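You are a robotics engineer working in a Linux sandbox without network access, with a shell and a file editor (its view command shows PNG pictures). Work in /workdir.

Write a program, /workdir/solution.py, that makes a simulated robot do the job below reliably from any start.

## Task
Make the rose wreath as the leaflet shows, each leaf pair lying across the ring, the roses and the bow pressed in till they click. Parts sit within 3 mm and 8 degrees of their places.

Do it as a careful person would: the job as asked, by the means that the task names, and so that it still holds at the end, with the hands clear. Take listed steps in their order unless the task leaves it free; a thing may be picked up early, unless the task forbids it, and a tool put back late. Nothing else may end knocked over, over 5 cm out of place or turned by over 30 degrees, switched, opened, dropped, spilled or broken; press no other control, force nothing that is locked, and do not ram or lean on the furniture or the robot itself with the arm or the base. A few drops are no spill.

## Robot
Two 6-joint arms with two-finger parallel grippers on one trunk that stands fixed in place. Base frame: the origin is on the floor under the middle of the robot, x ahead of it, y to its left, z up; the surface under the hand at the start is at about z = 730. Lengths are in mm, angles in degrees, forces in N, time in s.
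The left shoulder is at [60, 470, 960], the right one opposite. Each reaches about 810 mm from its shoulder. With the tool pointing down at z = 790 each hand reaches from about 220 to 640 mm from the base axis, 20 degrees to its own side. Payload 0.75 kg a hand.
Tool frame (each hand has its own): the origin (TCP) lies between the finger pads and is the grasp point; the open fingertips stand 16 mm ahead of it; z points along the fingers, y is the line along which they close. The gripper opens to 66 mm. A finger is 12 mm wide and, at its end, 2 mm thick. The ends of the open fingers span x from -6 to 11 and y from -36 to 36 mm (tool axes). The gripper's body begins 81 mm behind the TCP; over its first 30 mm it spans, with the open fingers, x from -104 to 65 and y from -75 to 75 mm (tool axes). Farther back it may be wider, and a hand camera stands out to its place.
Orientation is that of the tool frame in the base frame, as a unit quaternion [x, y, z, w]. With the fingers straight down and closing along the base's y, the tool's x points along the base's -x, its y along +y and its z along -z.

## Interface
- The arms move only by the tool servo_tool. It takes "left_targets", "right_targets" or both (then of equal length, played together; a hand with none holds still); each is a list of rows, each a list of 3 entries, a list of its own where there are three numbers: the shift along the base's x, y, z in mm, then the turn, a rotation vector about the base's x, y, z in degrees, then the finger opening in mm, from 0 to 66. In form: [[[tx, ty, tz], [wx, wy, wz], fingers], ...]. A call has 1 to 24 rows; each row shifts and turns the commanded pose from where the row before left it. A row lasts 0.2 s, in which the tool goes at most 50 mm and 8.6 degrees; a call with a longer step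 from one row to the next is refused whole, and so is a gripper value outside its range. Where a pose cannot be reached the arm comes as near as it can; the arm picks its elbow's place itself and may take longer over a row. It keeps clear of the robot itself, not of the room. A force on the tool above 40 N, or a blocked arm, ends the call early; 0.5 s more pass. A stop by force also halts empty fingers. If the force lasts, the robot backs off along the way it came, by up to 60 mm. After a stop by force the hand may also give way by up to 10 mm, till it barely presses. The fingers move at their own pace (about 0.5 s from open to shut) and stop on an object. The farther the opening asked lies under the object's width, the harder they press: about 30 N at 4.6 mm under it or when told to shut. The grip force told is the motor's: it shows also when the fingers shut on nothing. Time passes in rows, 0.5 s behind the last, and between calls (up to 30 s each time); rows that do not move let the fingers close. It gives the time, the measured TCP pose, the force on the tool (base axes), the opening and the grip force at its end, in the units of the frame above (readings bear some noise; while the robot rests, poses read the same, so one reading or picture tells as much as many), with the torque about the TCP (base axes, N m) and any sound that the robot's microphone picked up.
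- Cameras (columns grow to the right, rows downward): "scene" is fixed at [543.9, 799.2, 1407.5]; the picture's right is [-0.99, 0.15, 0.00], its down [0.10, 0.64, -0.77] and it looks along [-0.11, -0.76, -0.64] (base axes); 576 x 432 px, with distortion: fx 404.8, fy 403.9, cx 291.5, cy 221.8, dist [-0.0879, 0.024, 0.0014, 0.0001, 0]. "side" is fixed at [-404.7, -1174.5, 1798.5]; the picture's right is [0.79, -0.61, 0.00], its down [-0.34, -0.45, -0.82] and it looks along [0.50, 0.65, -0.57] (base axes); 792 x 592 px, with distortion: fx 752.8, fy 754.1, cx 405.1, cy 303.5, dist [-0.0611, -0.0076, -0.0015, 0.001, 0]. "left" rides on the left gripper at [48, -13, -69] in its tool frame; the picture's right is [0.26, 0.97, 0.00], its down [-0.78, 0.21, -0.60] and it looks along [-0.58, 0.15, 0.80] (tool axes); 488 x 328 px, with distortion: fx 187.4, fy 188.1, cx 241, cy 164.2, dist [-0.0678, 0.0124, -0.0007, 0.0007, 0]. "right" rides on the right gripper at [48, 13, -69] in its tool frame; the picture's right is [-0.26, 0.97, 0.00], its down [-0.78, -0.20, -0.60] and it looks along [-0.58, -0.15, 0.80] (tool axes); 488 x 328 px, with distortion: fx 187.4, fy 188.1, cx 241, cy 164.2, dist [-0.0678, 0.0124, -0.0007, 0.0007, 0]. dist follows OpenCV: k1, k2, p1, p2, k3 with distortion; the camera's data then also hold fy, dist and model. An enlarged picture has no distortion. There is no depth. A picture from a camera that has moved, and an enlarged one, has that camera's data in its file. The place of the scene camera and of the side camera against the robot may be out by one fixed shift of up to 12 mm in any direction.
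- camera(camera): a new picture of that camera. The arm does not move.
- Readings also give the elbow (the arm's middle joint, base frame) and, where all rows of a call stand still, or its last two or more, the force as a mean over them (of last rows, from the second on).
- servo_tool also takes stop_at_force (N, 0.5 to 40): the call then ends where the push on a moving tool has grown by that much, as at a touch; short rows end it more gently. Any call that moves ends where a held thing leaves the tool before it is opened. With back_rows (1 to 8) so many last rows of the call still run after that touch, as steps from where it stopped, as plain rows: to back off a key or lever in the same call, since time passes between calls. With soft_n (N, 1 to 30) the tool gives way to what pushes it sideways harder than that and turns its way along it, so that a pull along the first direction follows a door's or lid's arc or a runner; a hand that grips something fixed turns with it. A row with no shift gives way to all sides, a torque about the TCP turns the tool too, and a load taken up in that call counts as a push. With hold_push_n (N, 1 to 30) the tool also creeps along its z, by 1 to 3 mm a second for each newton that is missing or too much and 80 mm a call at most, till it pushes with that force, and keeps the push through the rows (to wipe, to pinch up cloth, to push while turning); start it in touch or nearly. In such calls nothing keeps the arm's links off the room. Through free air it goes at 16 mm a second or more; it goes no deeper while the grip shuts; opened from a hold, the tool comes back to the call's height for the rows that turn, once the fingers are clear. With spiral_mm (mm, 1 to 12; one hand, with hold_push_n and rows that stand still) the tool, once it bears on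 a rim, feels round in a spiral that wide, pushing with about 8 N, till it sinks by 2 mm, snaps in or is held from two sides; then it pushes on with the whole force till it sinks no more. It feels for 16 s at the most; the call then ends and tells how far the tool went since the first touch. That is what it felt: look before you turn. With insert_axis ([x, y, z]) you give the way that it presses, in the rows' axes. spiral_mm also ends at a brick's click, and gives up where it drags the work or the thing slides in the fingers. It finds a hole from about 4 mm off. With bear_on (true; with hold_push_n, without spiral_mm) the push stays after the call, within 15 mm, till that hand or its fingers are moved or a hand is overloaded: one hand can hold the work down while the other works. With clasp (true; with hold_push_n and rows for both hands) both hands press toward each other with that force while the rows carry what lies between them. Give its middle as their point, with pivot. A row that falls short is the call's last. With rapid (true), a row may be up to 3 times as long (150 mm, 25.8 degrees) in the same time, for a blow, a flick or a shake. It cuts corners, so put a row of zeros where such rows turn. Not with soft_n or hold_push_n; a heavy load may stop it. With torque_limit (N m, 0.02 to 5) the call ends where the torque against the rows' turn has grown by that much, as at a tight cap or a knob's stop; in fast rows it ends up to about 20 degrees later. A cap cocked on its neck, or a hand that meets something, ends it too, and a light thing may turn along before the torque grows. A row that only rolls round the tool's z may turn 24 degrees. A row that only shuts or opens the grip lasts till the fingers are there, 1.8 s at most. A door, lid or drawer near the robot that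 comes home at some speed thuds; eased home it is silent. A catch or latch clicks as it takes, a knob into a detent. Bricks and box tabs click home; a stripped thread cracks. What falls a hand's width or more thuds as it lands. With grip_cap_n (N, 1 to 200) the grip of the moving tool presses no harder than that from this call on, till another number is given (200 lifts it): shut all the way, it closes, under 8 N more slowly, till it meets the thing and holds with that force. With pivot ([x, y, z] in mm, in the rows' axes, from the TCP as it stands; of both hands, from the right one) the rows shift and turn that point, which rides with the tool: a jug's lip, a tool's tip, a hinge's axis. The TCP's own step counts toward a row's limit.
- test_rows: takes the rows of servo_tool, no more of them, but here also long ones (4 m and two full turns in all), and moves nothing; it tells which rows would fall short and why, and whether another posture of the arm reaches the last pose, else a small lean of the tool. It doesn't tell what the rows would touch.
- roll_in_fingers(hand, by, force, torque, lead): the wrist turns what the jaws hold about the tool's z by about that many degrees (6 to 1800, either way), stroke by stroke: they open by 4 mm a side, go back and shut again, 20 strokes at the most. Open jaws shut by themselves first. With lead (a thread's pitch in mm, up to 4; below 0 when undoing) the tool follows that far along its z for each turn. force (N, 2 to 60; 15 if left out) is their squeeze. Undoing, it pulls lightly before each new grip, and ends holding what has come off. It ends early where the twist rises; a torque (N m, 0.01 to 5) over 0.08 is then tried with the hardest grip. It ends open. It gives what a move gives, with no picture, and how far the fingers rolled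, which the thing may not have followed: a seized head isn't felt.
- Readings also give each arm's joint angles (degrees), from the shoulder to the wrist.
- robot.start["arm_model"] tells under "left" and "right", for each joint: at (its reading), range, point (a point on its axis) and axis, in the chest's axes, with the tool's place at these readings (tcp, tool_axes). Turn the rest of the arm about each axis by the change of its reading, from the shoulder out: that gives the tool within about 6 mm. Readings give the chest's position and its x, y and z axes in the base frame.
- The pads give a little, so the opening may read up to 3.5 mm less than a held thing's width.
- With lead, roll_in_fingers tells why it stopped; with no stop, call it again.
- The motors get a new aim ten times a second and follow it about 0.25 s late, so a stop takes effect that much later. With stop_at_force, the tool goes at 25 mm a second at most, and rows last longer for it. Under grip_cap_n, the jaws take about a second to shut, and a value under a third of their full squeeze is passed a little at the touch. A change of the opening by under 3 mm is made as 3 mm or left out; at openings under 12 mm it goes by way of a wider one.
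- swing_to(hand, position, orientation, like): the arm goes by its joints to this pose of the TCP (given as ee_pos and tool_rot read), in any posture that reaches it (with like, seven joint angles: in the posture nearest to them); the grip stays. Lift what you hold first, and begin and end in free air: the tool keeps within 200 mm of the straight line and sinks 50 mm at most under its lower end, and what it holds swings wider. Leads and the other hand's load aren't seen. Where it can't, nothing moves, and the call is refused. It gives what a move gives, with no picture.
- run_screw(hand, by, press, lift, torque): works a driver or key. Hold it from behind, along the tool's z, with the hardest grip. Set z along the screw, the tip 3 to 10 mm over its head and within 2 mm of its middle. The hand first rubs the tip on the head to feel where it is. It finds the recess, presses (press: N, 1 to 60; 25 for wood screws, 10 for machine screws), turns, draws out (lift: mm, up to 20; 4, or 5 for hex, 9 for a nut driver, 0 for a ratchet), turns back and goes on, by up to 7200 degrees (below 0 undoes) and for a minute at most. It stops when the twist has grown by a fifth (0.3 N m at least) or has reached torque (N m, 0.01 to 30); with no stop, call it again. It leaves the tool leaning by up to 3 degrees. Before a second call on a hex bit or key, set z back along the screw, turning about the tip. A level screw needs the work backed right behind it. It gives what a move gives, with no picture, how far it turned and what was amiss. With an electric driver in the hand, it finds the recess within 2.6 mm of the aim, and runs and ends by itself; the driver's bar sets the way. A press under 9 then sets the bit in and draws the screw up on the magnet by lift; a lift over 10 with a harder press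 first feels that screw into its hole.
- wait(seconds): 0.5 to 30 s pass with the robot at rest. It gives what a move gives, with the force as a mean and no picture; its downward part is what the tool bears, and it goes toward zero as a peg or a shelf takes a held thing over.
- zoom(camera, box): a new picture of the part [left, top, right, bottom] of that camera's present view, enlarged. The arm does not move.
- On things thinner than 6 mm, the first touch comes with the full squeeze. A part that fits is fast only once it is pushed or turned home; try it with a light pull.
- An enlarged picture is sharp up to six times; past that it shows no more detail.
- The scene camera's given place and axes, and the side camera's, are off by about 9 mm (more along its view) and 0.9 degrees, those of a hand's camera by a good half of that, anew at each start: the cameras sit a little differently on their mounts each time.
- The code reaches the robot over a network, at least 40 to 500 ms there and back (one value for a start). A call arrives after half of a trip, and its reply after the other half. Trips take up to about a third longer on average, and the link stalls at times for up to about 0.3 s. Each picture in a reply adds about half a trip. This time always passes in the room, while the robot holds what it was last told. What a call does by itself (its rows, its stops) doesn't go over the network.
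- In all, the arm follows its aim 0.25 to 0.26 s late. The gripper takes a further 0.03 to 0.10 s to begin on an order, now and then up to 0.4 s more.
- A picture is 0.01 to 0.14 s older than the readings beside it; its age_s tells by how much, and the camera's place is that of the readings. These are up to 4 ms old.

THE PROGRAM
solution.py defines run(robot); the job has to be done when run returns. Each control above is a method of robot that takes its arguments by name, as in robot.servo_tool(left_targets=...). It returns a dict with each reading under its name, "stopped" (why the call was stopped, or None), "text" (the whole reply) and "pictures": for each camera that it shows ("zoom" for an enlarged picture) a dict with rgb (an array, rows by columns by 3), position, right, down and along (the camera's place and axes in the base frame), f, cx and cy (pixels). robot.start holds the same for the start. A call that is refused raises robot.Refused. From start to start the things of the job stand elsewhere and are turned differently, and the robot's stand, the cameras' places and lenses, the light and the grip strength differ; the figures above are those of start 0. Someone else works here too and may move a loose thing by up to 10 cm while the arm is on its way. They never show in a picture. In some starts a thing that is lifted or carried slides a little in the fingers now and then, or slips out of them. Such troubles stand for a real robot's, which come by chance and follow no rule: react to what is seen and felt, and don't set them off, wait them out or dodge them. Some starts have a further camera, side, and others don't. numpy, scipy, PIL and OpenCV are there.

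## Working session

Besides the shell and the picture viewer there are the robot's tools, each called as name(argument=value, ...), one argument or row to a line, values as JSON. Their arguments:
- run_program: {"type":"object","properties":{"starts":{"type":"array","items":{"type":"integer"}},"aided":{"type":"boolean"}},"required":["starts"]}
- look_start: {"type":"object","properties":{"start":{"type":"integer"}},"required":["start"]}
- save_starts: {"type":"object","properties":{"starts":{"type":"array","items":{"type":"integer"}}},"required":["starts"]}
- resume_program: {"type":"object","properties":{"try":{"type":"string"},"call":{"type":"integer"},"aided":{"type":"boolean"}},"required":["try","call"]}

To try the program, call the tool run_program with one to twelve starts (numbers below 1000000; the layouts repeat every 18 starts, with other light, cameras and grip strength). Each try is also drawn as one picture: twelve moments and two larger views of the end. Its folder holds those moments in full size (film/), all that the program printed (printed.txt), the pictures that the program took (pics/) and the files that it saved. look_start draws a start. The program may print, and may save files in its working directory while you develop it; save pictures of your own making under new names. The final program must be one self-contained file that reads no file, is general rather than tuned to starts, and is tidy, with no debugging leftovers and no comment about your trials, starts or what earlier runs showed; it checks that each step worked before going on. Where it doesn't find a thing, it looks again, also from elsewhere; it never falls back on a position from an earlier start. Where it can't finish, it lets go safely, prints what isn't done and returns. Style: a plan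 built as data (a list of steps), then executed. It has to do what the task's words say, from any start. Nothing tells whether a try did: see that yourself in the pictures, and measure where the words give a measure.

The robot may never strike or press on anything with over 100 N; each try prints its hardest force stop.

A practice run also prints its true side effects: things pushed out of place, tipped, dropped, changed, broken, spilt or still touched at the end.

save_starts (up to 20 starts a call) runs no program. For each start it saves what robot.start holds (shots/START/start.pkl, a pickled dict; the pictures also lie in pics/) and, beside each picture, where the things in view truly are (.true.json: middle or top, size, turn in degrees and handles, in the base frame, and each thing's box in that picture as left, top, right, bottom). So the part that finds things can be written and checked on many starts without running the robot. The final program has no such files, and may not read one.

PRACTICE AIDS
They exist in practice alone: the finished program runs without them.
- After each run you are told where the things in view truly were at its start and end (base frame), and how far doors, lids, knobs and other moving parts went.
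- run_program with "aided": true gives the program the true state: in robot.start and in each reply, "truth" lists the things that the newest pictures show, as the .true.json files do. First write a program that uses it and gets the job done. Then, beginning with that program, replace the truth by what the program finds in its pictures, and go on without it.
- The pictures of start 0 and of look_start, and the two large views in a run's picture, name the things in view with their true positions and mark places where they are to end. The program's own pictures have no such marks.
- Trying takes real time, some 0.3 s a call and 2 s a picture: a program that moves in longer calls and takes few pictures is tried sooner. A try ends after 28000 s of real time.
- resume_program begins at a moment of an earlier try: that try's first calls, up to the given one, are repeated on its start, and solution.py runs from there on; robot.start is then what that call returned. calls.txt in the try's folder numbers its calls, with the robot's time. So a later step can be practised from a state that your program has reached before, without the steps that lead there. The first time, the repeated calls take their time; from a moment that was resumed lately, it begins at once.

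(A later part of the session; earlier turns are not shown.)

```bash
cd /workdir && cat b.sh && wc -l src/*.py && cat src/00* src/10_geometry.py src/15_kit.py 2>/dev/null
```

```text
#!/bin/bash
cd /workdir; cat src/*.py "$@" > solution.py; python3 -m py_compile solution.py
   109 src/10_geometry.py
    38 src/15_kit.py
   111 src/20_silhouette.py
   148 src/25_parts.py
   287 src/30_arm.py
   123 src/40_ring.py
    85 src/45_bench.py
    99 src/50_setup.py
   174 src/60_finding.py
   318 src/70_planning.py
   235 src/80_handling.py
   400 src/90_job.py
  2127 total
"""Makes the rose wreath of the leaflet: leaf pairs, pink roses, red roses and the bow, in that order.

The ring is the frame of the job. Both arms are first calibrated against its eyelets. Each loose part is then found
by its colour, measured by fitting its outline in two pictures, and taken; one that lies badly is put down and taken
anew. Its stem is fed into the hole while the other hand's camera watches, then it is turned true and pressed home.
The wreath is looked over after the leaves and at the end. build_plan lists the steps, and run carries them out.
"""
from collections import Counter
from dataclasses import dataclass
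from functools import lru_cache

import cv2
import numpy as np
from scipy.interpolate import CubicSpline
from scipy.optimize import least_squares
from scipy.spatial import cKDTree
from scipy.spatial.transform import Rotation


# ---------------------------------------------------------------- geometry

UP = np.array([0.0, 0.0, 1.0])
POINTING_DOWN = np.diag([-1.0, 1.0, -1.0])


def turn(vector):
    """Rotation matrix of a rotation vector in degrees."""
    return Rotation.from_rotvec(vector, degrees=True).as_matrix()


def turn_of(matrix):
    return Rotation.from_matrix(matrix).as_rotvec(degrees=True)


def about_z(degrees):
    c, s = np.cos(np.radians(degrees)), np.sin(np.radians(degrees))
    return np.array([[c, -s, 0], [s, c, 0], [0, 0, 1]])


def about_y(degrees):
    c, s = np.cos(np.radians(degrees)), np.sin(np.radians(degrees))
    return np.array([[c, 0, s], [0, 1, 0], [-s, 0, c]])


def wrap(degrees, period=360):
    return (degrees + period / 2) % period - period / 2


def heading(vector):
    return np.degrees(np.arctan2(vector[1], vector[0]))


def angle_between(a, b):
    return np.degrees(np.arctan2(np.linalg.norm(np.cross(a, b)), np.dot(a, b)))


def circle(count, start=0.0):
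    angles = np.radians(start + np.arange(count) * 360 / count)
    return np.c_[np.cos(angles), np.sin(angles), np.zeros(count)]


def grid(*ticks):
    """All points with these coordinates, as a list."""
    return np.stack(np.meshgrid(*ticks, indexing="ij"), -1).reshape(-1, len(ticks)).astype(float)


def tool_axes(azimuth, tilt):
    """Tool pointing down, its camera looking along the azimuth, leaning that way by tilt."""
    return about_z(azimuth) @ about_y(-tilt) @ POINTING_DOWN


class Pose:
    """A rigid placement: position p and rotation matrix R."""

    def __init__(self, p=(0, 0, 0), R=np.eye(3)):
        self.p, self.R = np.array(p, float), np.array(R, float)

    def __matmul__(self, other):
        return Pose(self.p + self.R @ other.p, self.R @ other.R)

    def inverse(self):
        return Pose(-self.R.T @ self.p, self.R.T)

    def place(self, points):
        return np.asarray(points) @ self.R.T + self.p

    def local(self, points):
        return (np.asarray(points) - self.p) @ self.R

    def shifted(self, shift):
        return Pose(self.p + shift, self.R)

    def nudged(self, step, pivot=(0, 0, 0)):
        """Shifted by step[:3] and turned by step[3:] about a point of its own."""
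        R = turn(step[3:6]) @ self.R
        return Pose(self.p + step[:3] + (self.R - R) @ pivot, R)

    def backed(self, distance):
        return self.shifted(-distance * self.axis)

    @property
    def axis(self):
        return self.R[:, 2]

    @property
    def tilt(self):
        return angle_between(self.axis, UP)


# ---------------------------------------------------------------- the kit

FINGER, KNUCKLE, BLADE, BUD, PINK, RED, GOLD, STEM, FOAM, BRASS = range(1, 11)
TABLE_TOP, BOARD_TOP, RING_TOP = 730.0, 736.0, 752.0
HOLE_COUNT, HOLE_CIRCLE, RING_RADII, EYELET_RADIUS = 14, 100.0, (82.0, 118.0), 6.3
HOLES = HOLE_CIRCLE * circle(HOLE_COUNT)
BOARD_COLOUR = np.array([1.0, 1.0, 1.14])


def ramp(value, low, high):
    return np.clip((value - low) / (high - low), 0, 1)


def colour_score(rgb, label):
    """How much each white-balanced pixel looks like the material, from 0 to 1."""
    r, g, b = np.moveaxis(rgb, -1, 0)
    total = r + g + b + 12
    redness, yellowness = (r - g) / total, (g - b) / total
    greenness = yellowness - redness
    if label == FINGER:
        return -1.2 * np.log(total)
    if label == FOAM:
        return ramp(greenness, 0.03, 0.15)
    if label == BRASS:
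        return ramp(redness, -0.06, 0.08)
    if label == RED:
        return ramp(redness, 0.17, 0.42) * ramp(yellowness, 0.12, 0.05)
    if label == PINK:
        return ramp(redness, 0.02, 0.08) * ramp(yellowness, 0.03, -0.02) * ramp(redness, 0.42, 0.32)
    if label == GOLD:
        return ramp(yellowness - 0.35 * redness, 0.075, 0.145) * ramp(redness, -0.03, 0.01)
    if label == BLADE:
        return ramp(greenness, 0.24, 0.4) * ramp(redness, -0.06, -0.12)
    if label == STEM:
        return ramp(greenness, 0.05, 0.2) * ramp(total, 330, 220)
    return ramp(greenness, 0.05, 0.12) * ramp(redness, -0.15, -0.08) * ramp(redness, 0.04, 0.01) * ramp(total, 130, 330)
```

```bash
cd /workdir && cat src/30_arm.py
```

```text
# ---------------------------------------------------------------- the arms and their cameras

UPPER_ARM, FOREARM, HAND = 305.94, 300.0, 199.8
JOINT_RANGE = np.array([[-150, 150], [-60, 79], [14, 150], [-165, 165], [13, 121], [-168, 168]])
LEAST_BEND = 4.0  # of the wrist's command; through the straight position the arm would change its posture
JOINT_PLAY, PLAY_BY_REACH = np.array([0.55, 0.45, 0.7, 0.2, 0.15, 0.45]), np.array([0, 0.002, 0, 0, 0, 0])
JOINT_SLACK = np.array([0.05, 0.07, 0.12, 0.1, 0.1, 0.3])
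JOINT_SCATTER = np.array([0.05, 0.08, 0.2, 0.08, 0.2, 0.1])
JOINT_STIFFNESS = np.array([0.75, 4.6, 3.9, 0.3, 0.65, 0.18])  # N m for each degree
MOUNTS = {"left": Pose([47.8, -12.7, -69.3], turn([-31.13, -24.0, 72.39])),
          "right": Pose([47.8, 12.7, -69.3], turn([-25.68, -33.37, 100.79]))}
PICTURE = (488, 328)
WIDE_OPEN, TRAVEL_HEIGHT = 66.0, 845.0
# Along a finger: z, then the section's extent in x and its extent outward from the gap.
FINGER_SECTIONS = np.array([[16, -2.4, 7.3, 0, 1.8], [-19, -15.7, 14, 3.7, 17.7], [-31, -20, 16, 5, 23],
                            [-40, -23, 22, 5.7, 24], [-58, -26, 27, 7.5, 26]])


class Setback(Exception):
    """A move or a check did not work out; the step may be tried afresh."""


class Link:
    """The robot's controls, with a count of the clicks that its microphone has picked up."""

    def __init__(self, robot):
        self.robot, self.start, self.clicks = robot, robot.start, 0

    def call(self, control, **arguments):
        reply = getattr(self.robot, control)(**arguments)
        self.clicks += any(line.startswith("heard") and "snap" in line for line in reply["text"].splitlines())
        return reply


def finger_section(z):
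    return [np.interp(-z, -FINGER_SECTIONS[:, 0], FINGER_SECTIONS[:, i]) for i in range(1, 5)]


def finger_mesh(opening):
    patches = []
    for side in (1, -1):
        for heights, label in ((np.linspace(16, -19, 12), FINGER), (np.linspace(-19, -58, 10), KNUCKLE)):
            x0, x1, inner, outer = finger_section(heights)
            patch = np.stack([np.c_[x, side * (opening / 2 + y), heights]
                             for x, y in ((x0, inner), (x1, inner), (x1, outer), (x0, outer))], 1)
            patches.append((np.concatenate([np.tile(patch[0].mean(0), (1, 4, 1)), patch]), True, label))
    return Mesh(*patches)


class View:
    """An undistorted picture of a hand camera, with the joint readings at which it was taken."""

    def __init__(self, arm, picture):
        self.arm, self.joints, self.opening = arm, arm.joints, arm.opening
        self.rgb, self.f, self.centre = picture["rgb"], picture["f"], np.array([picture["cx"], picture["cy"]])
        self.scores, self.finger_mask = {}, None
        self.camera = arm.pose(self.joints) @ arm.mount

    def pixels(self, points):
        return points[..., :2] / np.maximum(points[..., 2:], 1) * self.f + self.centre

    def project(self, world):
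        return self.pixels(self.camera.local(world))

    def rays(self, pixels):
        flat = (np.asarray(pixels, float) - self.centre) / self.f
        return np.concatenate([flat, np.ones(flat.shape[:-1] + (1,))], -1) @ self.camera.R.T

    def on_level(self, pixels, z):
        rays = self.rays(pixels)
        return self.camera.p + rays * (z - self.camera.p[2]) / np.minimum(rays[..., 2:], -1e-3)

    def finger_pixels(self, tool, opening):
        fingers = finger_mesh(opening)
        numbers, _ = draw(self, self.camera.local(tool.place(fingers.vertices)), fingers.faces)
        return cv2.dilate((numbers > 0).astype(np.uint8), np.ones((9, 9))) > 0

    @property
    def hidden(self):
        if self.finger_mask is None:
            self.finger_mask = self.finger_pixels(self.camera @ self.arm.mount.inverse(), self.opening)
        return self.finger_mask

    def hide_fingers(self, tool, opening):
        """Leaves out what the other hand's fingers cover."""
        self.finger_mask = self.hidden | self.finger_pixels(tool, opening)

    @property
    def balanced(self):
        """The picture white-balanced; a channel that is clipped is not dimmed."""
        if "rgb" not in self.scores:
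            smooth = cv2.GaussianBlur(self.rgb.astype(np.float32), (0, 0), 0.8)
            clipped = ramp(smooth, 238, 254)
            self.scores["rgb"] = smooth * np.maximum(self.arm.colour_gain, 1.06 * clipped)
        return self.scores["rgb"]

    def score(self, label):
        if label not in self.scores:
            self.scores[label] = colour_score(self.balanced, label).astype(np.float32)
        return self.scores[label]

    def sample(self, image, world):
        """The image's values at world points (a grid or a list), and whether each is in sight."""
        local = self.camera.local(world)
        at = np.atleast_2d(self.pixels(local)).astype(np.float32)
        at = at[None] if at.ndim == 2 else at
        seen = cv2.remap((~self.hidden).astype(np.uint8), at, None, cv2.INTER_NEAREST).reshape(local.shape[:-1])
        values = cv2.remap(image, at, None, cv2.INTER_LINEAR).reshape(local.shape[:-1] + image.shape[2:])
        return values, (seen > 0) & (local[..., 2] > 10)


class Errors:
    """What is amiss with an arm's readings: joint offsets, the place of its base and that of its tool."""

    SPREAD = np.array([1.5, 1, 1, 3, 3, 4] + [12, 12, 6, 0.25, 0.25] + [1, 1, 1.5, 0.4, 0.4])

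    def __init__(self, shoulder, shares=np.zeros(16)):
        self.shares, values = shares, shares * self.SPREAD
        lean = turn([*values[9:11], 0])
        self.joints = values[:6]
        self.base = Pose(shoulder - lean @ shoulder + values[6:9], lean)
        self.tool = Pose(values[11:14], turn([*values[14:], 0]))


class Arm:
    """One arm: its calibrated kinematics, its moves and its camera.

    Joint values are those of the motors: waist, shoulder, elbow, forearm roll, wrist bend, tool roll.
    Poses are true ones, in the frame in which the ring was found.
    """

    def __init__(self, link, side):
        self.link, self.side = link, side
        self.sign = 1 if side == "left" else -1
        self.shoulder = np.add(link.start["chest position"], link.start["arm_model"][side]["point"][1])
        self.mount, self.colour_gain = MOUNTS[side], np.ones(3, np.float32)
        self.errors = Errors(self.shoulder)
        self.read(link.start)
        self.command, self.grip = self.joints.copy(), WIDE_OPEN
        self.way, self.sag, self.sag_doubt, self.hangs_free = np.zeros(6), np.zeros(6), np.ones(6), False

    def forward(self, q):
        upper = about_z(q[0]) @ about_y(q[1])
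        lower = upper @ about_y(q[2])
        R = lower @ about_z(q[3]) @ about_y(q[4]) @ about_z(q[5])
        return Pose(self.shoulder + UPPER_ARM * upper[:, 2] + FOREARM * lower[:, 2] + HAND * R[:, 2], R)

    def backward(self, pose):
        wrist = pose.p - HAND * pose.axis - self.shoulder
        cosine = (wrist @ wrist - UPPER_ARM ** 2 - FOREARM ** 2) / (2 * UPPER_ARM * FOREARM)
        elbow = np.arccos(np.clip(cosine, -1, 1))
        shoulder = (np.arctan2(np.hypot(*wrist[:2]), wrist[2])
                    - np.arctan2(FOREARM * np.sin(elbow), UPPER_ARM + FOREARM * np.cos(elbow)))
        waist, shoulder, elbow = heading(wrist), np.degrees(shoulder), np.degrees(elbow)
        M = (about_z(waist) @ about_y(shoulder + elbow)).T @ pose.R
        return np.array([waist, shoulder, elbow, heading(M[:2, 2]), np.degrees(np.arccos(np.clip(M[2, 2], -1, 1))),
                         heading([-M[2, 0], M[2, 1]])])

    def pose(self, joints=None, errors=None):
        errors = errors or self.errors
        return errors.base @ self.forward((self.joints if joints is None else joints) + errors.joints) @ errors.tool

    def solve(self, pose):
        return self.backward(self.errors.base.inverse() @ pose @ self.errors.tool.inverse()) - self.errors.joints

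    def margin(self, pose):
        """Degrees that the nearest joint has to spare at this pose; below zero it is out of reach."""
        q = self.solve(pose)
        return min((q - JOINT_RANGE[:, 0]).min(), (JOINT_RANGE[:, 1] - q).min())

    def within_reach(self, pose):
        """The pose, or what the joints' ranges leave of it."""
        return self.pose(np.clip(self.solve(pose), *JOINT_RANGE.T))

    def read(self, reply):
        R = Rotation.from_quat(reply[self.side + "_tool_rot"]).as_matrix()
        self.joints = self.backward(Pose(reply[self.side + "_ee_pos"], R))
        self.opening = reply[self.side + "_grip_width"]
        self.force = np.array(reply[self.side + "_ft_force"])

    def look(self, box=(0, 0) + PICTURE):
        picture = self.link.call("zoom", camera=self.side, box=list(box))["pictures"]["zoom"]
        R = Rotation.from_matrix(np.array([picture[k] for k in ("right", "down", "along")]).T).as_matrix()
        self.joints = self.backward(Pose(picture["position"], R) @ MOUNTS[self.side].inverse())
        return View(self, picture)

    def look_at(self, point, size):
        """An enlarged picture that spans size mm round the point."""
        local = (self.pose() @ self.mount).local(point)
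        f, picture = self.link.start["pictures"][self.side]["f"], np.array(PICTURE)
        depth = max(local[2], 20)
        half = np.clip(size * f / depth * np.linalg.norm(local) / depth, 56, picture[1]) * picture / picture[1] / 2
        middle = np.clip(picture / 2 + local[:2] / depth * f, half, picture - half)
        return self.look([int(round(v)) for v in (*(middle - half), *(middle + half))])

    def viewpoint(self, point, distance, azimuth, tilt, gaze=15):
        """Tool pose from which the camera sees the point ahead of the fingers, gaze degrees off the tool's axis."""
        R = tool_axes(azimuth, tilt)
        sight = np.array([-np.sin(np.radians(gaze)), 0.1 * self.sign, np.cos(np.radians(gaze))])
        return Pose(point - R @ (self.mount.p + distance * sight), R)

    def azimuth(self, point):
        return heading(point - self.shoulder)

    def run_rows(self, rows, **options):
        reply = self.link.call("servo_tool", **{self.side + "_targets": rows}, **options)
        self.read(reply)
        if reply["stopped"]:
            self.command, self.way, self.hangs_free = self.joints.copy(), np.zeros(6), False
        return reply

    def follow(self, path, **options):
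        """Steps the command through a list of joint values. Gives the reason if the robot stopped early."""
        rows, before, path = [], self.forward(self.command), np.array(path)
        path[:, 4] = np.maximum(path[:, 4], LEAST_BEND)
        for q in path:
            after = self.forward(q)
            shift, spin = after.p - before.p, turn_of(after.R @ before.R.T)
            count = int(max(np.linalg.norm(shift) / 48, np.linalg.norm(spin) / 8.4)) + 1
            rows += [[list(shift / count), list(spin / count), self.grip]] * count
            before = after
        self.command = path[-1]
        for first in range(0, len(rows), 24):
            stopped = self.run_rows(rows[first:first + 24], **options)["stopped"]
            if stopped:
                return stopped
        return None

    def lead(self):
        """How far the command has to be ahead of the joints, for their sag and their play."""
        reach = np.linalg.norm((self.forward(self.joints).p - self.shoulder)[:2])
        return self.sag + (JOINT_PLAY + PLAY_BY_REACH * reach) * self.way / 2

    def move(self, pose, pace=40.0, floor=None, touching=False):
        """Moves by the joints at pace mm a row; with floor, the TCP stays above it. Gives the reason for a stop."""
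        start, here = self.joints, self.pose()
        change = self.solve(pose) - start
        if self.margin(pose) < -3 or touching and np.abs(change).max() > 90:
            return "out of reach"
        if self.hangs_free:
            gain = self.sag_doubt / (self.sag_doubt + JOINT_SCATTER ** 2)
            self.sag = np.clip(self.sag + gain * np.clip(self.command - self.joints - self.lead(), -8, 8), -12, 12)
            self.sag_doubt = (1 - gain) * self.sag_doubt
        self.way = np.where(np.abs(change) > JOINT_SLACK, np.sign(change), self.way)
        self.sag_doubt = self.sag_doubt + 0.07 ** 2 + (0.02 * np.abs(change).max()) ** 2
        self.hangs_free = not touching
        length = max(np.linalg.norm(pose.p - here.p), 5.5 * np.linalg.norm(turn_of(pose.R @ here.R.T)),
                     4.5 * np.abs(change).max())
        count = int(length / pace) + 1
        shares = np.r_[np.arange(1, count) / count, 1 - 0.4 / count, 1 - 0.12 / count, 1]
        path = [start + share * change for share in shares]
        if floor is not None:
            for i, q in enumerate(path[:-1]):
                passing = self.pose(q)
                raised = passing.shifted(UP * max(min(floor, here.p[2], pose.p[2]) - passing.p[2], 0))
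                if self.margin(raised) > -8:
                    path[i] = self.solve(raised)
        return self.follow([q + self.lead() for q in path])

    def bear(self, pose, point, force):
        """Pushes with a point of the tool, which is held up at this pose, by setting the soft joints beyond it."""
        q = self.solve(pose)
        levers = np.array([self.pose(q + step).place(point) - self.pose(q).place(point) for step in np.eye(6) / 100])
        goal = q + self.lead() + np.degrees(levers / 10) @ force / JOINT_STIFFNESS
        self.hangs_free = False
        return self.follow([self.command + share * (goal - self.command) for share in (0.25, 0.5, 0.75, 1, 1)])

    def relax(self):
        """Takes the command back to where the arm is, so that it neither pushes nor creeps on."""
        self.way, self.hangs_free = np.zeros(6), False
        self.follow([self.joints + self.sag])

    def travel(self, pose, pace=40.0):
        """Goes to the pose over the top of everything on the table."""
        here = self.pose()
        if here.p[2] < TRAVEL_HEIGHT - 20 and np.linalg.norm((here.p - pose.p)[:2]) > 15:
            self.move(self.within_reach(here.shifted((TRAVEL_HEIGHT - here.p[2]) * UP)), pace=20)
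        over = pose.shifted(max(TRAVEL_HEIGHT - pose.p[2], 0) * UP)
        stopped = self.move(self.within_reach(over) if self.margin(pose) > -3 else over, pace, floor=TRAVEL_HEIGHT)
        if pose.p[2] < TRAVEL_HEIGHT and not stopped:
            stopped = self.move(pose, pace=15)
        if stopped or np.linalg.norm(self.pose().p - pose.p) > 80:
            raise Setback(f"the {self.side} arm did not get there: {stopped or 'it fell short'}")

    def set_grip(self, opening, rows=1, **options):
        self.grip = float(opening)
        self.run_rows([[[0, 0, 0], [0, 0, 0], self.grip]] * rows, **options)
```

```bash
cd /workdir && cat src/40_ring.py src/45_bench.py src/50_setup.py
```

```text
# ---------------------------------------------------------------- the ring as the frame of the job

def level_grid(half, step):
    """The points of a level square round the origin, in rows and columns."""
    ticks = np.arange(-half, half + step / 2, step)
    return grid(ticks, ticks, [0]).reshape(len(ticks), len(ticks), 3)


def match_band(view, label, centre, radii, rim, search, step):
    """Where near the centre a level band of this material shows best, and its contrast with the rim round it."""
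    half = step * np.ceil((radii[1] + rim) / step)
    values, seen = view.sample(view.score(label), centre + level_grid(half + search, step))
    radius = np.linalg.norm(level_grid(half, step), axis=-1)
    band = ramp(radius - radii[0], -step / 2, step / 2) * ramp(radii[1] - radius, -step / 2, step / 2)
    around = (1 - band) * (radius < radii[1] + rim) * (radius > (radii[0] - rim if label == FOAM else radii[1] - 1))
    means = []
    for mask in (band.astype(np.float32), around.astype(np.float32)):
        area = cv2.matchTemplate(seen.astype(np.float32), mask, cv2.TM_CCORR)
        least = mask.sum() * (0.35 if label == FOAM else 0.9)
        total = cv2.matchTemplate(values * seen, mask, cv2.TM_CCORR)
        means.append(np.where(area > least, total / (area + 1e-3), np.nan))
    contrast = np.nan_to_num(means[0] - means[1])
    i, j = np.unravel_index(np.argmax(contrast), contrast.shape)
    if min(i, j) == 0 or max(i, j) == len(contrast) - 1:
        return centre, 0.0
    near = contrast[i - 1:i + 2, j - 1:j + 2]
    fine = [(line[0] - line[2]) / 2 / min(line[0] - 2 * line[1] + line[2], -1e-6) for line in (near[:, 1], near[1])]
    return centre + [*((np.array([i, j]) + fine - (len(contrast) - 1) / 2) * step), 0], float(contrast[i, j])


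def find_eyelet(view, hole, search):
    """The pixel of the brass eyelet near this point, or None."""
    if not view.sample(view.score(BRASS), hole[None])[1][0]:
        return None
    place, contrast = match_band(view, BRASS, hole, (3.8, EYELET_RADIUS), 2.5, search, 0.4)
    green, seen = view.sample(view.score(FOAM), place + 9.5 * circle(12))
    return view.project(place) if contrast > 0.35 and seen.any() and green[seen].mean() > 0.6 else None


def balance_colours(view, centre):
    """Sets the camera's white balance from the board inside the ring."""
    colours, seen = view.sample(view.rgb.astype(np.float32), centre + level_grid(40, 4))
    if seen.sum() > 40:
        gain = BOARD_COLOUR / np.median(colours[seen], axis=0)
        view.arm.colour_gain = (gain / gain[1]).astype(np.float32)
        view.scores.clear()


def loop_heading(views_and_centres):
    """Direction from the ring's middle to its red hanging loop."""
    angles = np.arange(360)
    redness = np.zeros(360)
    for view, centre in views_and_centres:
        points = centre - 6 * UP + np.arange(120, 146, 2.0)[:, None, None] * circle(360)
        values, seen = view.sample(view.score(RED), points)
        redness += np.minimum((values * seen).sum(0), 3)
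    window = np.abs(wrap(angles[:, None] - angles)) <= 8
    best = np.argmax((window @ redness + 2) * (1.5 + np.cos(np.radians(angles))))
    weights = window[best] * (redness + 1e-6)
    return float(wrap(best + weights @ wrap(angles - best) / weights.sum()))


def sight_eyelets(view, holes, search):
    """Pairs of a hole and the pixel where its eyelet shows."""
    found = [(hole, find_eyelet(view, hole, search)) for hole in holes]
    return [(hole, pixel) for hole, pixel in found if pixel is not None]


def register_ring(view, ring):
    """Eyelets in a picture whose camera pose is still rough."""
    centre, contrast = match_band(view, FOAM, ring.p, RING_RADII, 14, 75, 3)
    if contrast < 0.4:
        return []
    spins = np.arange(-12.5, 13, 1.0)
    brass = []
    for spin in spins:
        around = centre + HOLE_CIRCLE * circle(HOLE_COUNT, heading(ring.R[:, 0]) + spin)
        values, seen = view.sample(view.score(BRASS), around[:, None] + 4.5 * circle(8))
        brass.append((values * seen).sum())
    around = centre + HOLE_CIRCLE * circle(HOLE_COUNT, heading(ring.R[:, 0]) + spins[np.argmax(brass)])
    found = [(hole, find_eyelet(view, guess, 10)) for hole, guess in zip(ring.place(HOLES), around)]
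    return [(hole, pixel) for hole, pixel in found if pixel is not None]


def calibrate_joints(arm, ring, ring_doubt, sightings):
    """Fits the arm's errors, and the ring's turn if that is in doubt by some degrees, to (view, eyelets) sightings.

    Gives the ring's pose and the median miss in mm.
    """
    def turned(x):
        return ring @ Pose(R=about_z(x[-1] * ring_doubt))

    def misses(x):
        parts, errors, shift = [], Errors(arm.shoulder, x[:-1]), turned(x) @ ring.inverse()
        for view, eyelets in sightings:
            holes, pixels = map(np.array, zip(*eyelets))
            local = (arm.pose(view.joints, errors) @ arm.mount).local(shift.place(holes))
            parts.append(((view.pixels(local) - pixels) * local[:, 2:] / view.f).ravel())
        return np.concatenate(parts)

    x = np.r_[arm.errors.shares, 0]
    for scale in (None, 2.0, 0.7):
        weight = 1 / 2 if scale is None else 2 / np.sqrt(1 + (misses(x) / scale) ** 2)
        x = least_squares(lambda y: np.r_[misses(y) * weight, y], x, max_nfev=8).x
    arm.errors = Errors(arm.shoulder, x[:-1])
    return turned(x), float(np.median(np.abs(misses(x))))


def calibrate_mount(arm, views):
    """Fits the camera's place on the gripper to the fingers' outline, in like pictures with changing backgrounds."""
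    view, fingers = views[0], finger_mesh(views[0].opening)
    view.scores = {"rgb": np.max([v.balanced for v in views], axis=0)}
    mount = MOUNTS[arm.side]
    best = (-1, mount)
    for shift in (0 * UP, *(9 * mount.R.T), *(-9 * mount.R.T)):
        start = mount.shifted(shift)
        x, found = fit_outline([view], fingers, [FINGER], lambda x, _: start.nudged(x).local(fingers.vertices),
                               [8, 8, 8, 0.4, 0.4, 0.4], (45, 35, 25, 16, 10, 6, 4, 3, 3))
        best = max(best, (found, start.nudged(x)), key=lambda pair: pair[0])
    arm.mount = best[1]
    return best[0]


# ---------------------------------------------------------------- room for the hands

# In the ring's frame: x from, x to, y from, y to, top.
FIXTURES = ((-167, 157, -402, 402, BOARD_TOP), (-136, 82, -240, -210, RING_TOP), (-136, 20, -355, -325, RING_TOP),
            (-121, 81, 260, 290, RING_TOP), (-121, 81, 340, 370, RING_TOP), (-121, -89, 184, 216, RING_TOP))
LEAFLET_FOOT, LEAFLET_HALF_WIDTH, LEAFLET_RISE = 165.0, 230.0, 1.73
PARTS_TOP = 779.0
PLATFORM_FRONT, PLATFORM_TOP = 195.0, 838.0


class Relief:
    """Heights over a level grid, to tell how far a hand stays above things."""

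    def __init__(self, frame, half, step, floor):
        self.frame, self.half, self.step = frame, np.array(half), step
        self.x, self.y = np.meshgrid(*(np.arange(-h, h + step / 2, step) for h in half), indexing="ij")
        self.heights = np.full(self.x.shape, floor, np.float32)

    def cells(self, points):
        at = np.round((self.frame.local(points)[..., :2] + self.half) / self.step).astype(int)
        return tuple(np.moveaxis(np.clip(at, 0, np.array(self.heights.shape) - 1), -1, 0))

    def add(self, points):
        np.maximum.at(self.heights, self.cells(points), points[:, 2])

    def widen(self, margin):
        size = 2 * round(margin / self.step) + 1
        self.heights = cv2.dilate(self.heights, cv2.getStructuringElement(cv2.MORPH_ELLIPSE, (size, size)))
        return self

    def gaps(self, points):
        return points[..., 2] - self.heights[self.cells(points)]

    def gap(self, points):
        return float(self.gaps(points).min())


def bench_relief(ring, things=()):
    """The table, the board with its holders, the ring, the leaflet, the robot's platform and other things."""
    relief = Relief(ring, (400, 700), 2.0, TABLE_TOP)
    x, y, heights = relief.x, relief.y, relief.heights
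    for x0, x1, y0, y1, top in FIXTURES:
        heights[(x0 <= x) & (x <= x1) & (y0 <= y) & (y <= y1)] = top
    heights[np.abs(np.hypot(x, y) - HOLE_CIRCLE) <= RING_RADII[1] - HOLE_CIRCLE] = RING_TOP
    leaflet = (x > LEAFLET_FOOT) & (np.abs(y) < LEAFLET_HALF_WIDTH)
    heights[leaflet] = np.minimum(TABLE_TOP + LEAFLET_RISE * (x[leaflet] - LEAFLET_FOOT + 5), 1005)
    heights[ring.place(np.stack([x, y, 0 * x], -1))[..., 0] < PLATFORM_FRONT] = PLATFORM_TOP
    for points in things:
        relief.add(points)
    return relief.widen(4)


@lru_cache(maxsize=None)
def hand_points(opening=WIDE_OPEN, closing=0):
    """Points of the fingers' sweep between two openings, the gripper's body, the camera and the wrist."""
    points = []
    for z in (16, 13, 10, 6, 1, -5, -12, -19, -38, -58):
        x0, x1, inner, outer = finger_section(z)
        across = np.linspace(closing / 2 + inner, opening / 2 + outer, 6)
        points.append(grid(np.linspace(x0, x1, 4), np.r_[-across, across], [z]))
    body = grid(np.linspace(-104, 65, 14), np.linspace(-75, 75, 13), [-81])
    rims = grid([-104, 65], np.linspace(-75, 75, 13), [-96, -111])
    camera = grid([30, 48, 64], np.linspace(-32, 32, 6), [-60])
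    wrist = [55 * circle(12) + z * UP for z in (-150, -210)]
    return np.vstack([*points, body, rims, camera, *wrist])


def in_sight(relief, camera, point):
    """Whether nothing stands between the camera and the neighbourhood of the point."""
    length = np.linalg.norm(camera - point)
    return relief.gap(point + np.arange(70, length, 4)[:, None] * (camera - point) / length) > 4


def vantage(arm, relief, point, distance, swing, tilt):
    """A pose in reach and clear of things from which the camera sees the point, as near as may be to the one asked."""
    options = sorted(grid((0, -12, 10, -24, 20, 30, 40), (0, 40, 90, 160), (1, 0.5, 0)),
                     key=lambda option: abs(option[0]) / 10 + option[1] / 30 + 3 * (1 - option[2]))
    for more_tilt, farther, share in options:
        pose = arm.viewpoint(point, distance + farther, arm.azimuth(point) + share * swing, tilt + more_tilt)
        if (arm.margin(pose) > 5 and pose.p[2] > PARTS_TOP + 40 and relief.gap(pose.place(hand_points())) > 20
                and in_sight(relief, (pose @ arm.mount).p, point)):
            return pose
    raise Setback(f"the {arm.side} hand has no place from which to look at {np.round(point)}")


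RING_AREA = np.array([470.0, 0.0, RING_TOP])
CALIBRATION_VIEWS = ((230, 0, 15), (210, -55, 25), (215, 60, 5), (200, 25, 42), (260, -25, -8), (190, 85, 28),
                     (200, -85, 10), (300, 0, 35))
FINGER_BOX = (104, 30, 384, 218)


def park(arm):
    rest = Pose([260, 400 * arm.sign, 980], tool_axes(-20 * arm.sign, 0))
    if np.linalg.norm(arm.pose().p - rest.p) > 60:
        arm.travel(rest)


def glimpse_ring(arm, area):
    """A picture of the ring and its middle, or None."""
    for ahead, aside in ((0, 0), (70, 0), (-70, 0), (0, 110), (0, -110)):
        point = area + [ahead, aside, 0]
        poses = (arm.viewpoint(point, 380, 0.5 * arm.azimuth(point), tilt) for tilt in (15, 22, 30, 38))
        pose = next((pose for pose in poses if arm.margin(pose) > 4), None)
        if pose is None:
            continue
        arm.travel(pose)
        view = arm.look()
        centre, contrast = match_band(view, FOAM, area, RING_RADII, 14, 240, 4)
        if contrast > 0.4:
            balance_colours(view, centre)
            return arm.look_at(centre, 340), centre
    return None


def locate_ring(arms):
    """The ring's rough pose. A turn too small for the uncalibrated cameras to tell is left to the calibration."""
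    glimpses = []
    for arm in arms:
        glimpses.append(glimpse_ring(arm, RING_AREA))
        park(arm)
    if None in glimpses:
        raise Setback("the ring is not to be seen")
    yaw = loop_heading(glimpses)
    return Pose(np.mean([centre for _, centre in glimpses], axis=0), about_z(yaw if abs(yaw) > 10 else 0))


def calibrate(arm, ring, ring_doubt):
    """Fits the camera's mount to the fingers, and the arm's errors to the ring's eyelets seen from many sides.

    Gives the ring's pose, whose turn may have been out by ring_doubt degrees.
    """
    views, finger_views = [], []
    for distance, swing, tilt in CALIBRATION_VIEWS:
        for nearer in (0, 40, 80, 120):
            azimuth = arm.azimuth(ring.p)
            pose = arm.viewpoint(ring.p - nearer * circle(1, azimuth)[0], distance, azimuth + swing, tilt)
            pose = pose.shifted(max(865 - pose.p[2], 0) * UP)
            if arm.margin(pose) > 4 and ring.local(pose.p)[0] < 60:
                arm.move(pose, floor=880)
                finger_views.append(arm.look(FINGER_BOX))
                views.append(arm.look_at(ring.p, 250))
                break
    park(arm)
    finger_views.append(arm.look(FINGER_BOX))
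    if calibrate_mount(arm, finger_views) < 0.3:
        raise Setback(f"the {arm.side} camera does not make out its fingers")
    for search in (None, 5):
        sightings, miss = [], np.inf
        for view in views:
            view.camera, view.finger_mask = arm.pose(view.joints) @ arm.mount, None
            eyelets = register_ring(view, ring) if search is None else sight_eyelets(view, ring.place(HOLES), search)
            if len(eyelets) >= 3:
                sightings.append((view, eyelets))
        if len(sightings) >= 3:
            ring, miss = calibrate_joints(arm, ring, ring_doubt, sightings)
        if miss > 1.5:
            raise Setback(f"the {arm.side} camera does not make out the ring's eyelets")
    return ring


def fit_ring(ring, holes, seen):
    """The ring's pose in which these of its own points come to lie where they are seen, and the worst miss."""
    model, found = (np.array(points)[:, :2] @ [1, 1j] for points in (holes, seen))
    spin = np.exp(1j * np.angle(np.vdot(model - model.mean(), found - found.mean())))
    middle = found.mean() - spin * model.mean()
    return (Pose([middle.real, middle.imag, ring.p[2]], about_z(np.angle(spin, deg=True))),
            np.abs(middle + spin * model - found).max())


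def track_ring(arm, ring):
    """The ring's pose by a fresh look at its free eyelets, in case it has been moved."""
    glimpse = glimpse_ring(arm, ring.p)
    if glimpse is None:
        return ring
    view, rough = glimpse[0], Pose(glimpse[1], ring.R)
    eyelets = register_ring(view, rough)
    if len(eyelets) < 3:
        return ring
    holes, pixels = map(np.array, zip(*eyelets))
    holes, seen = rough.local(holes), view.on_level(pixels, RING_TOP)
    moved, miss = fit_ring(ring, holes, seen)
    return moved if miss < 3 and np.linalg.norm(ring.place(holes) - seen, axis=1).mean() > 4 else ring
```

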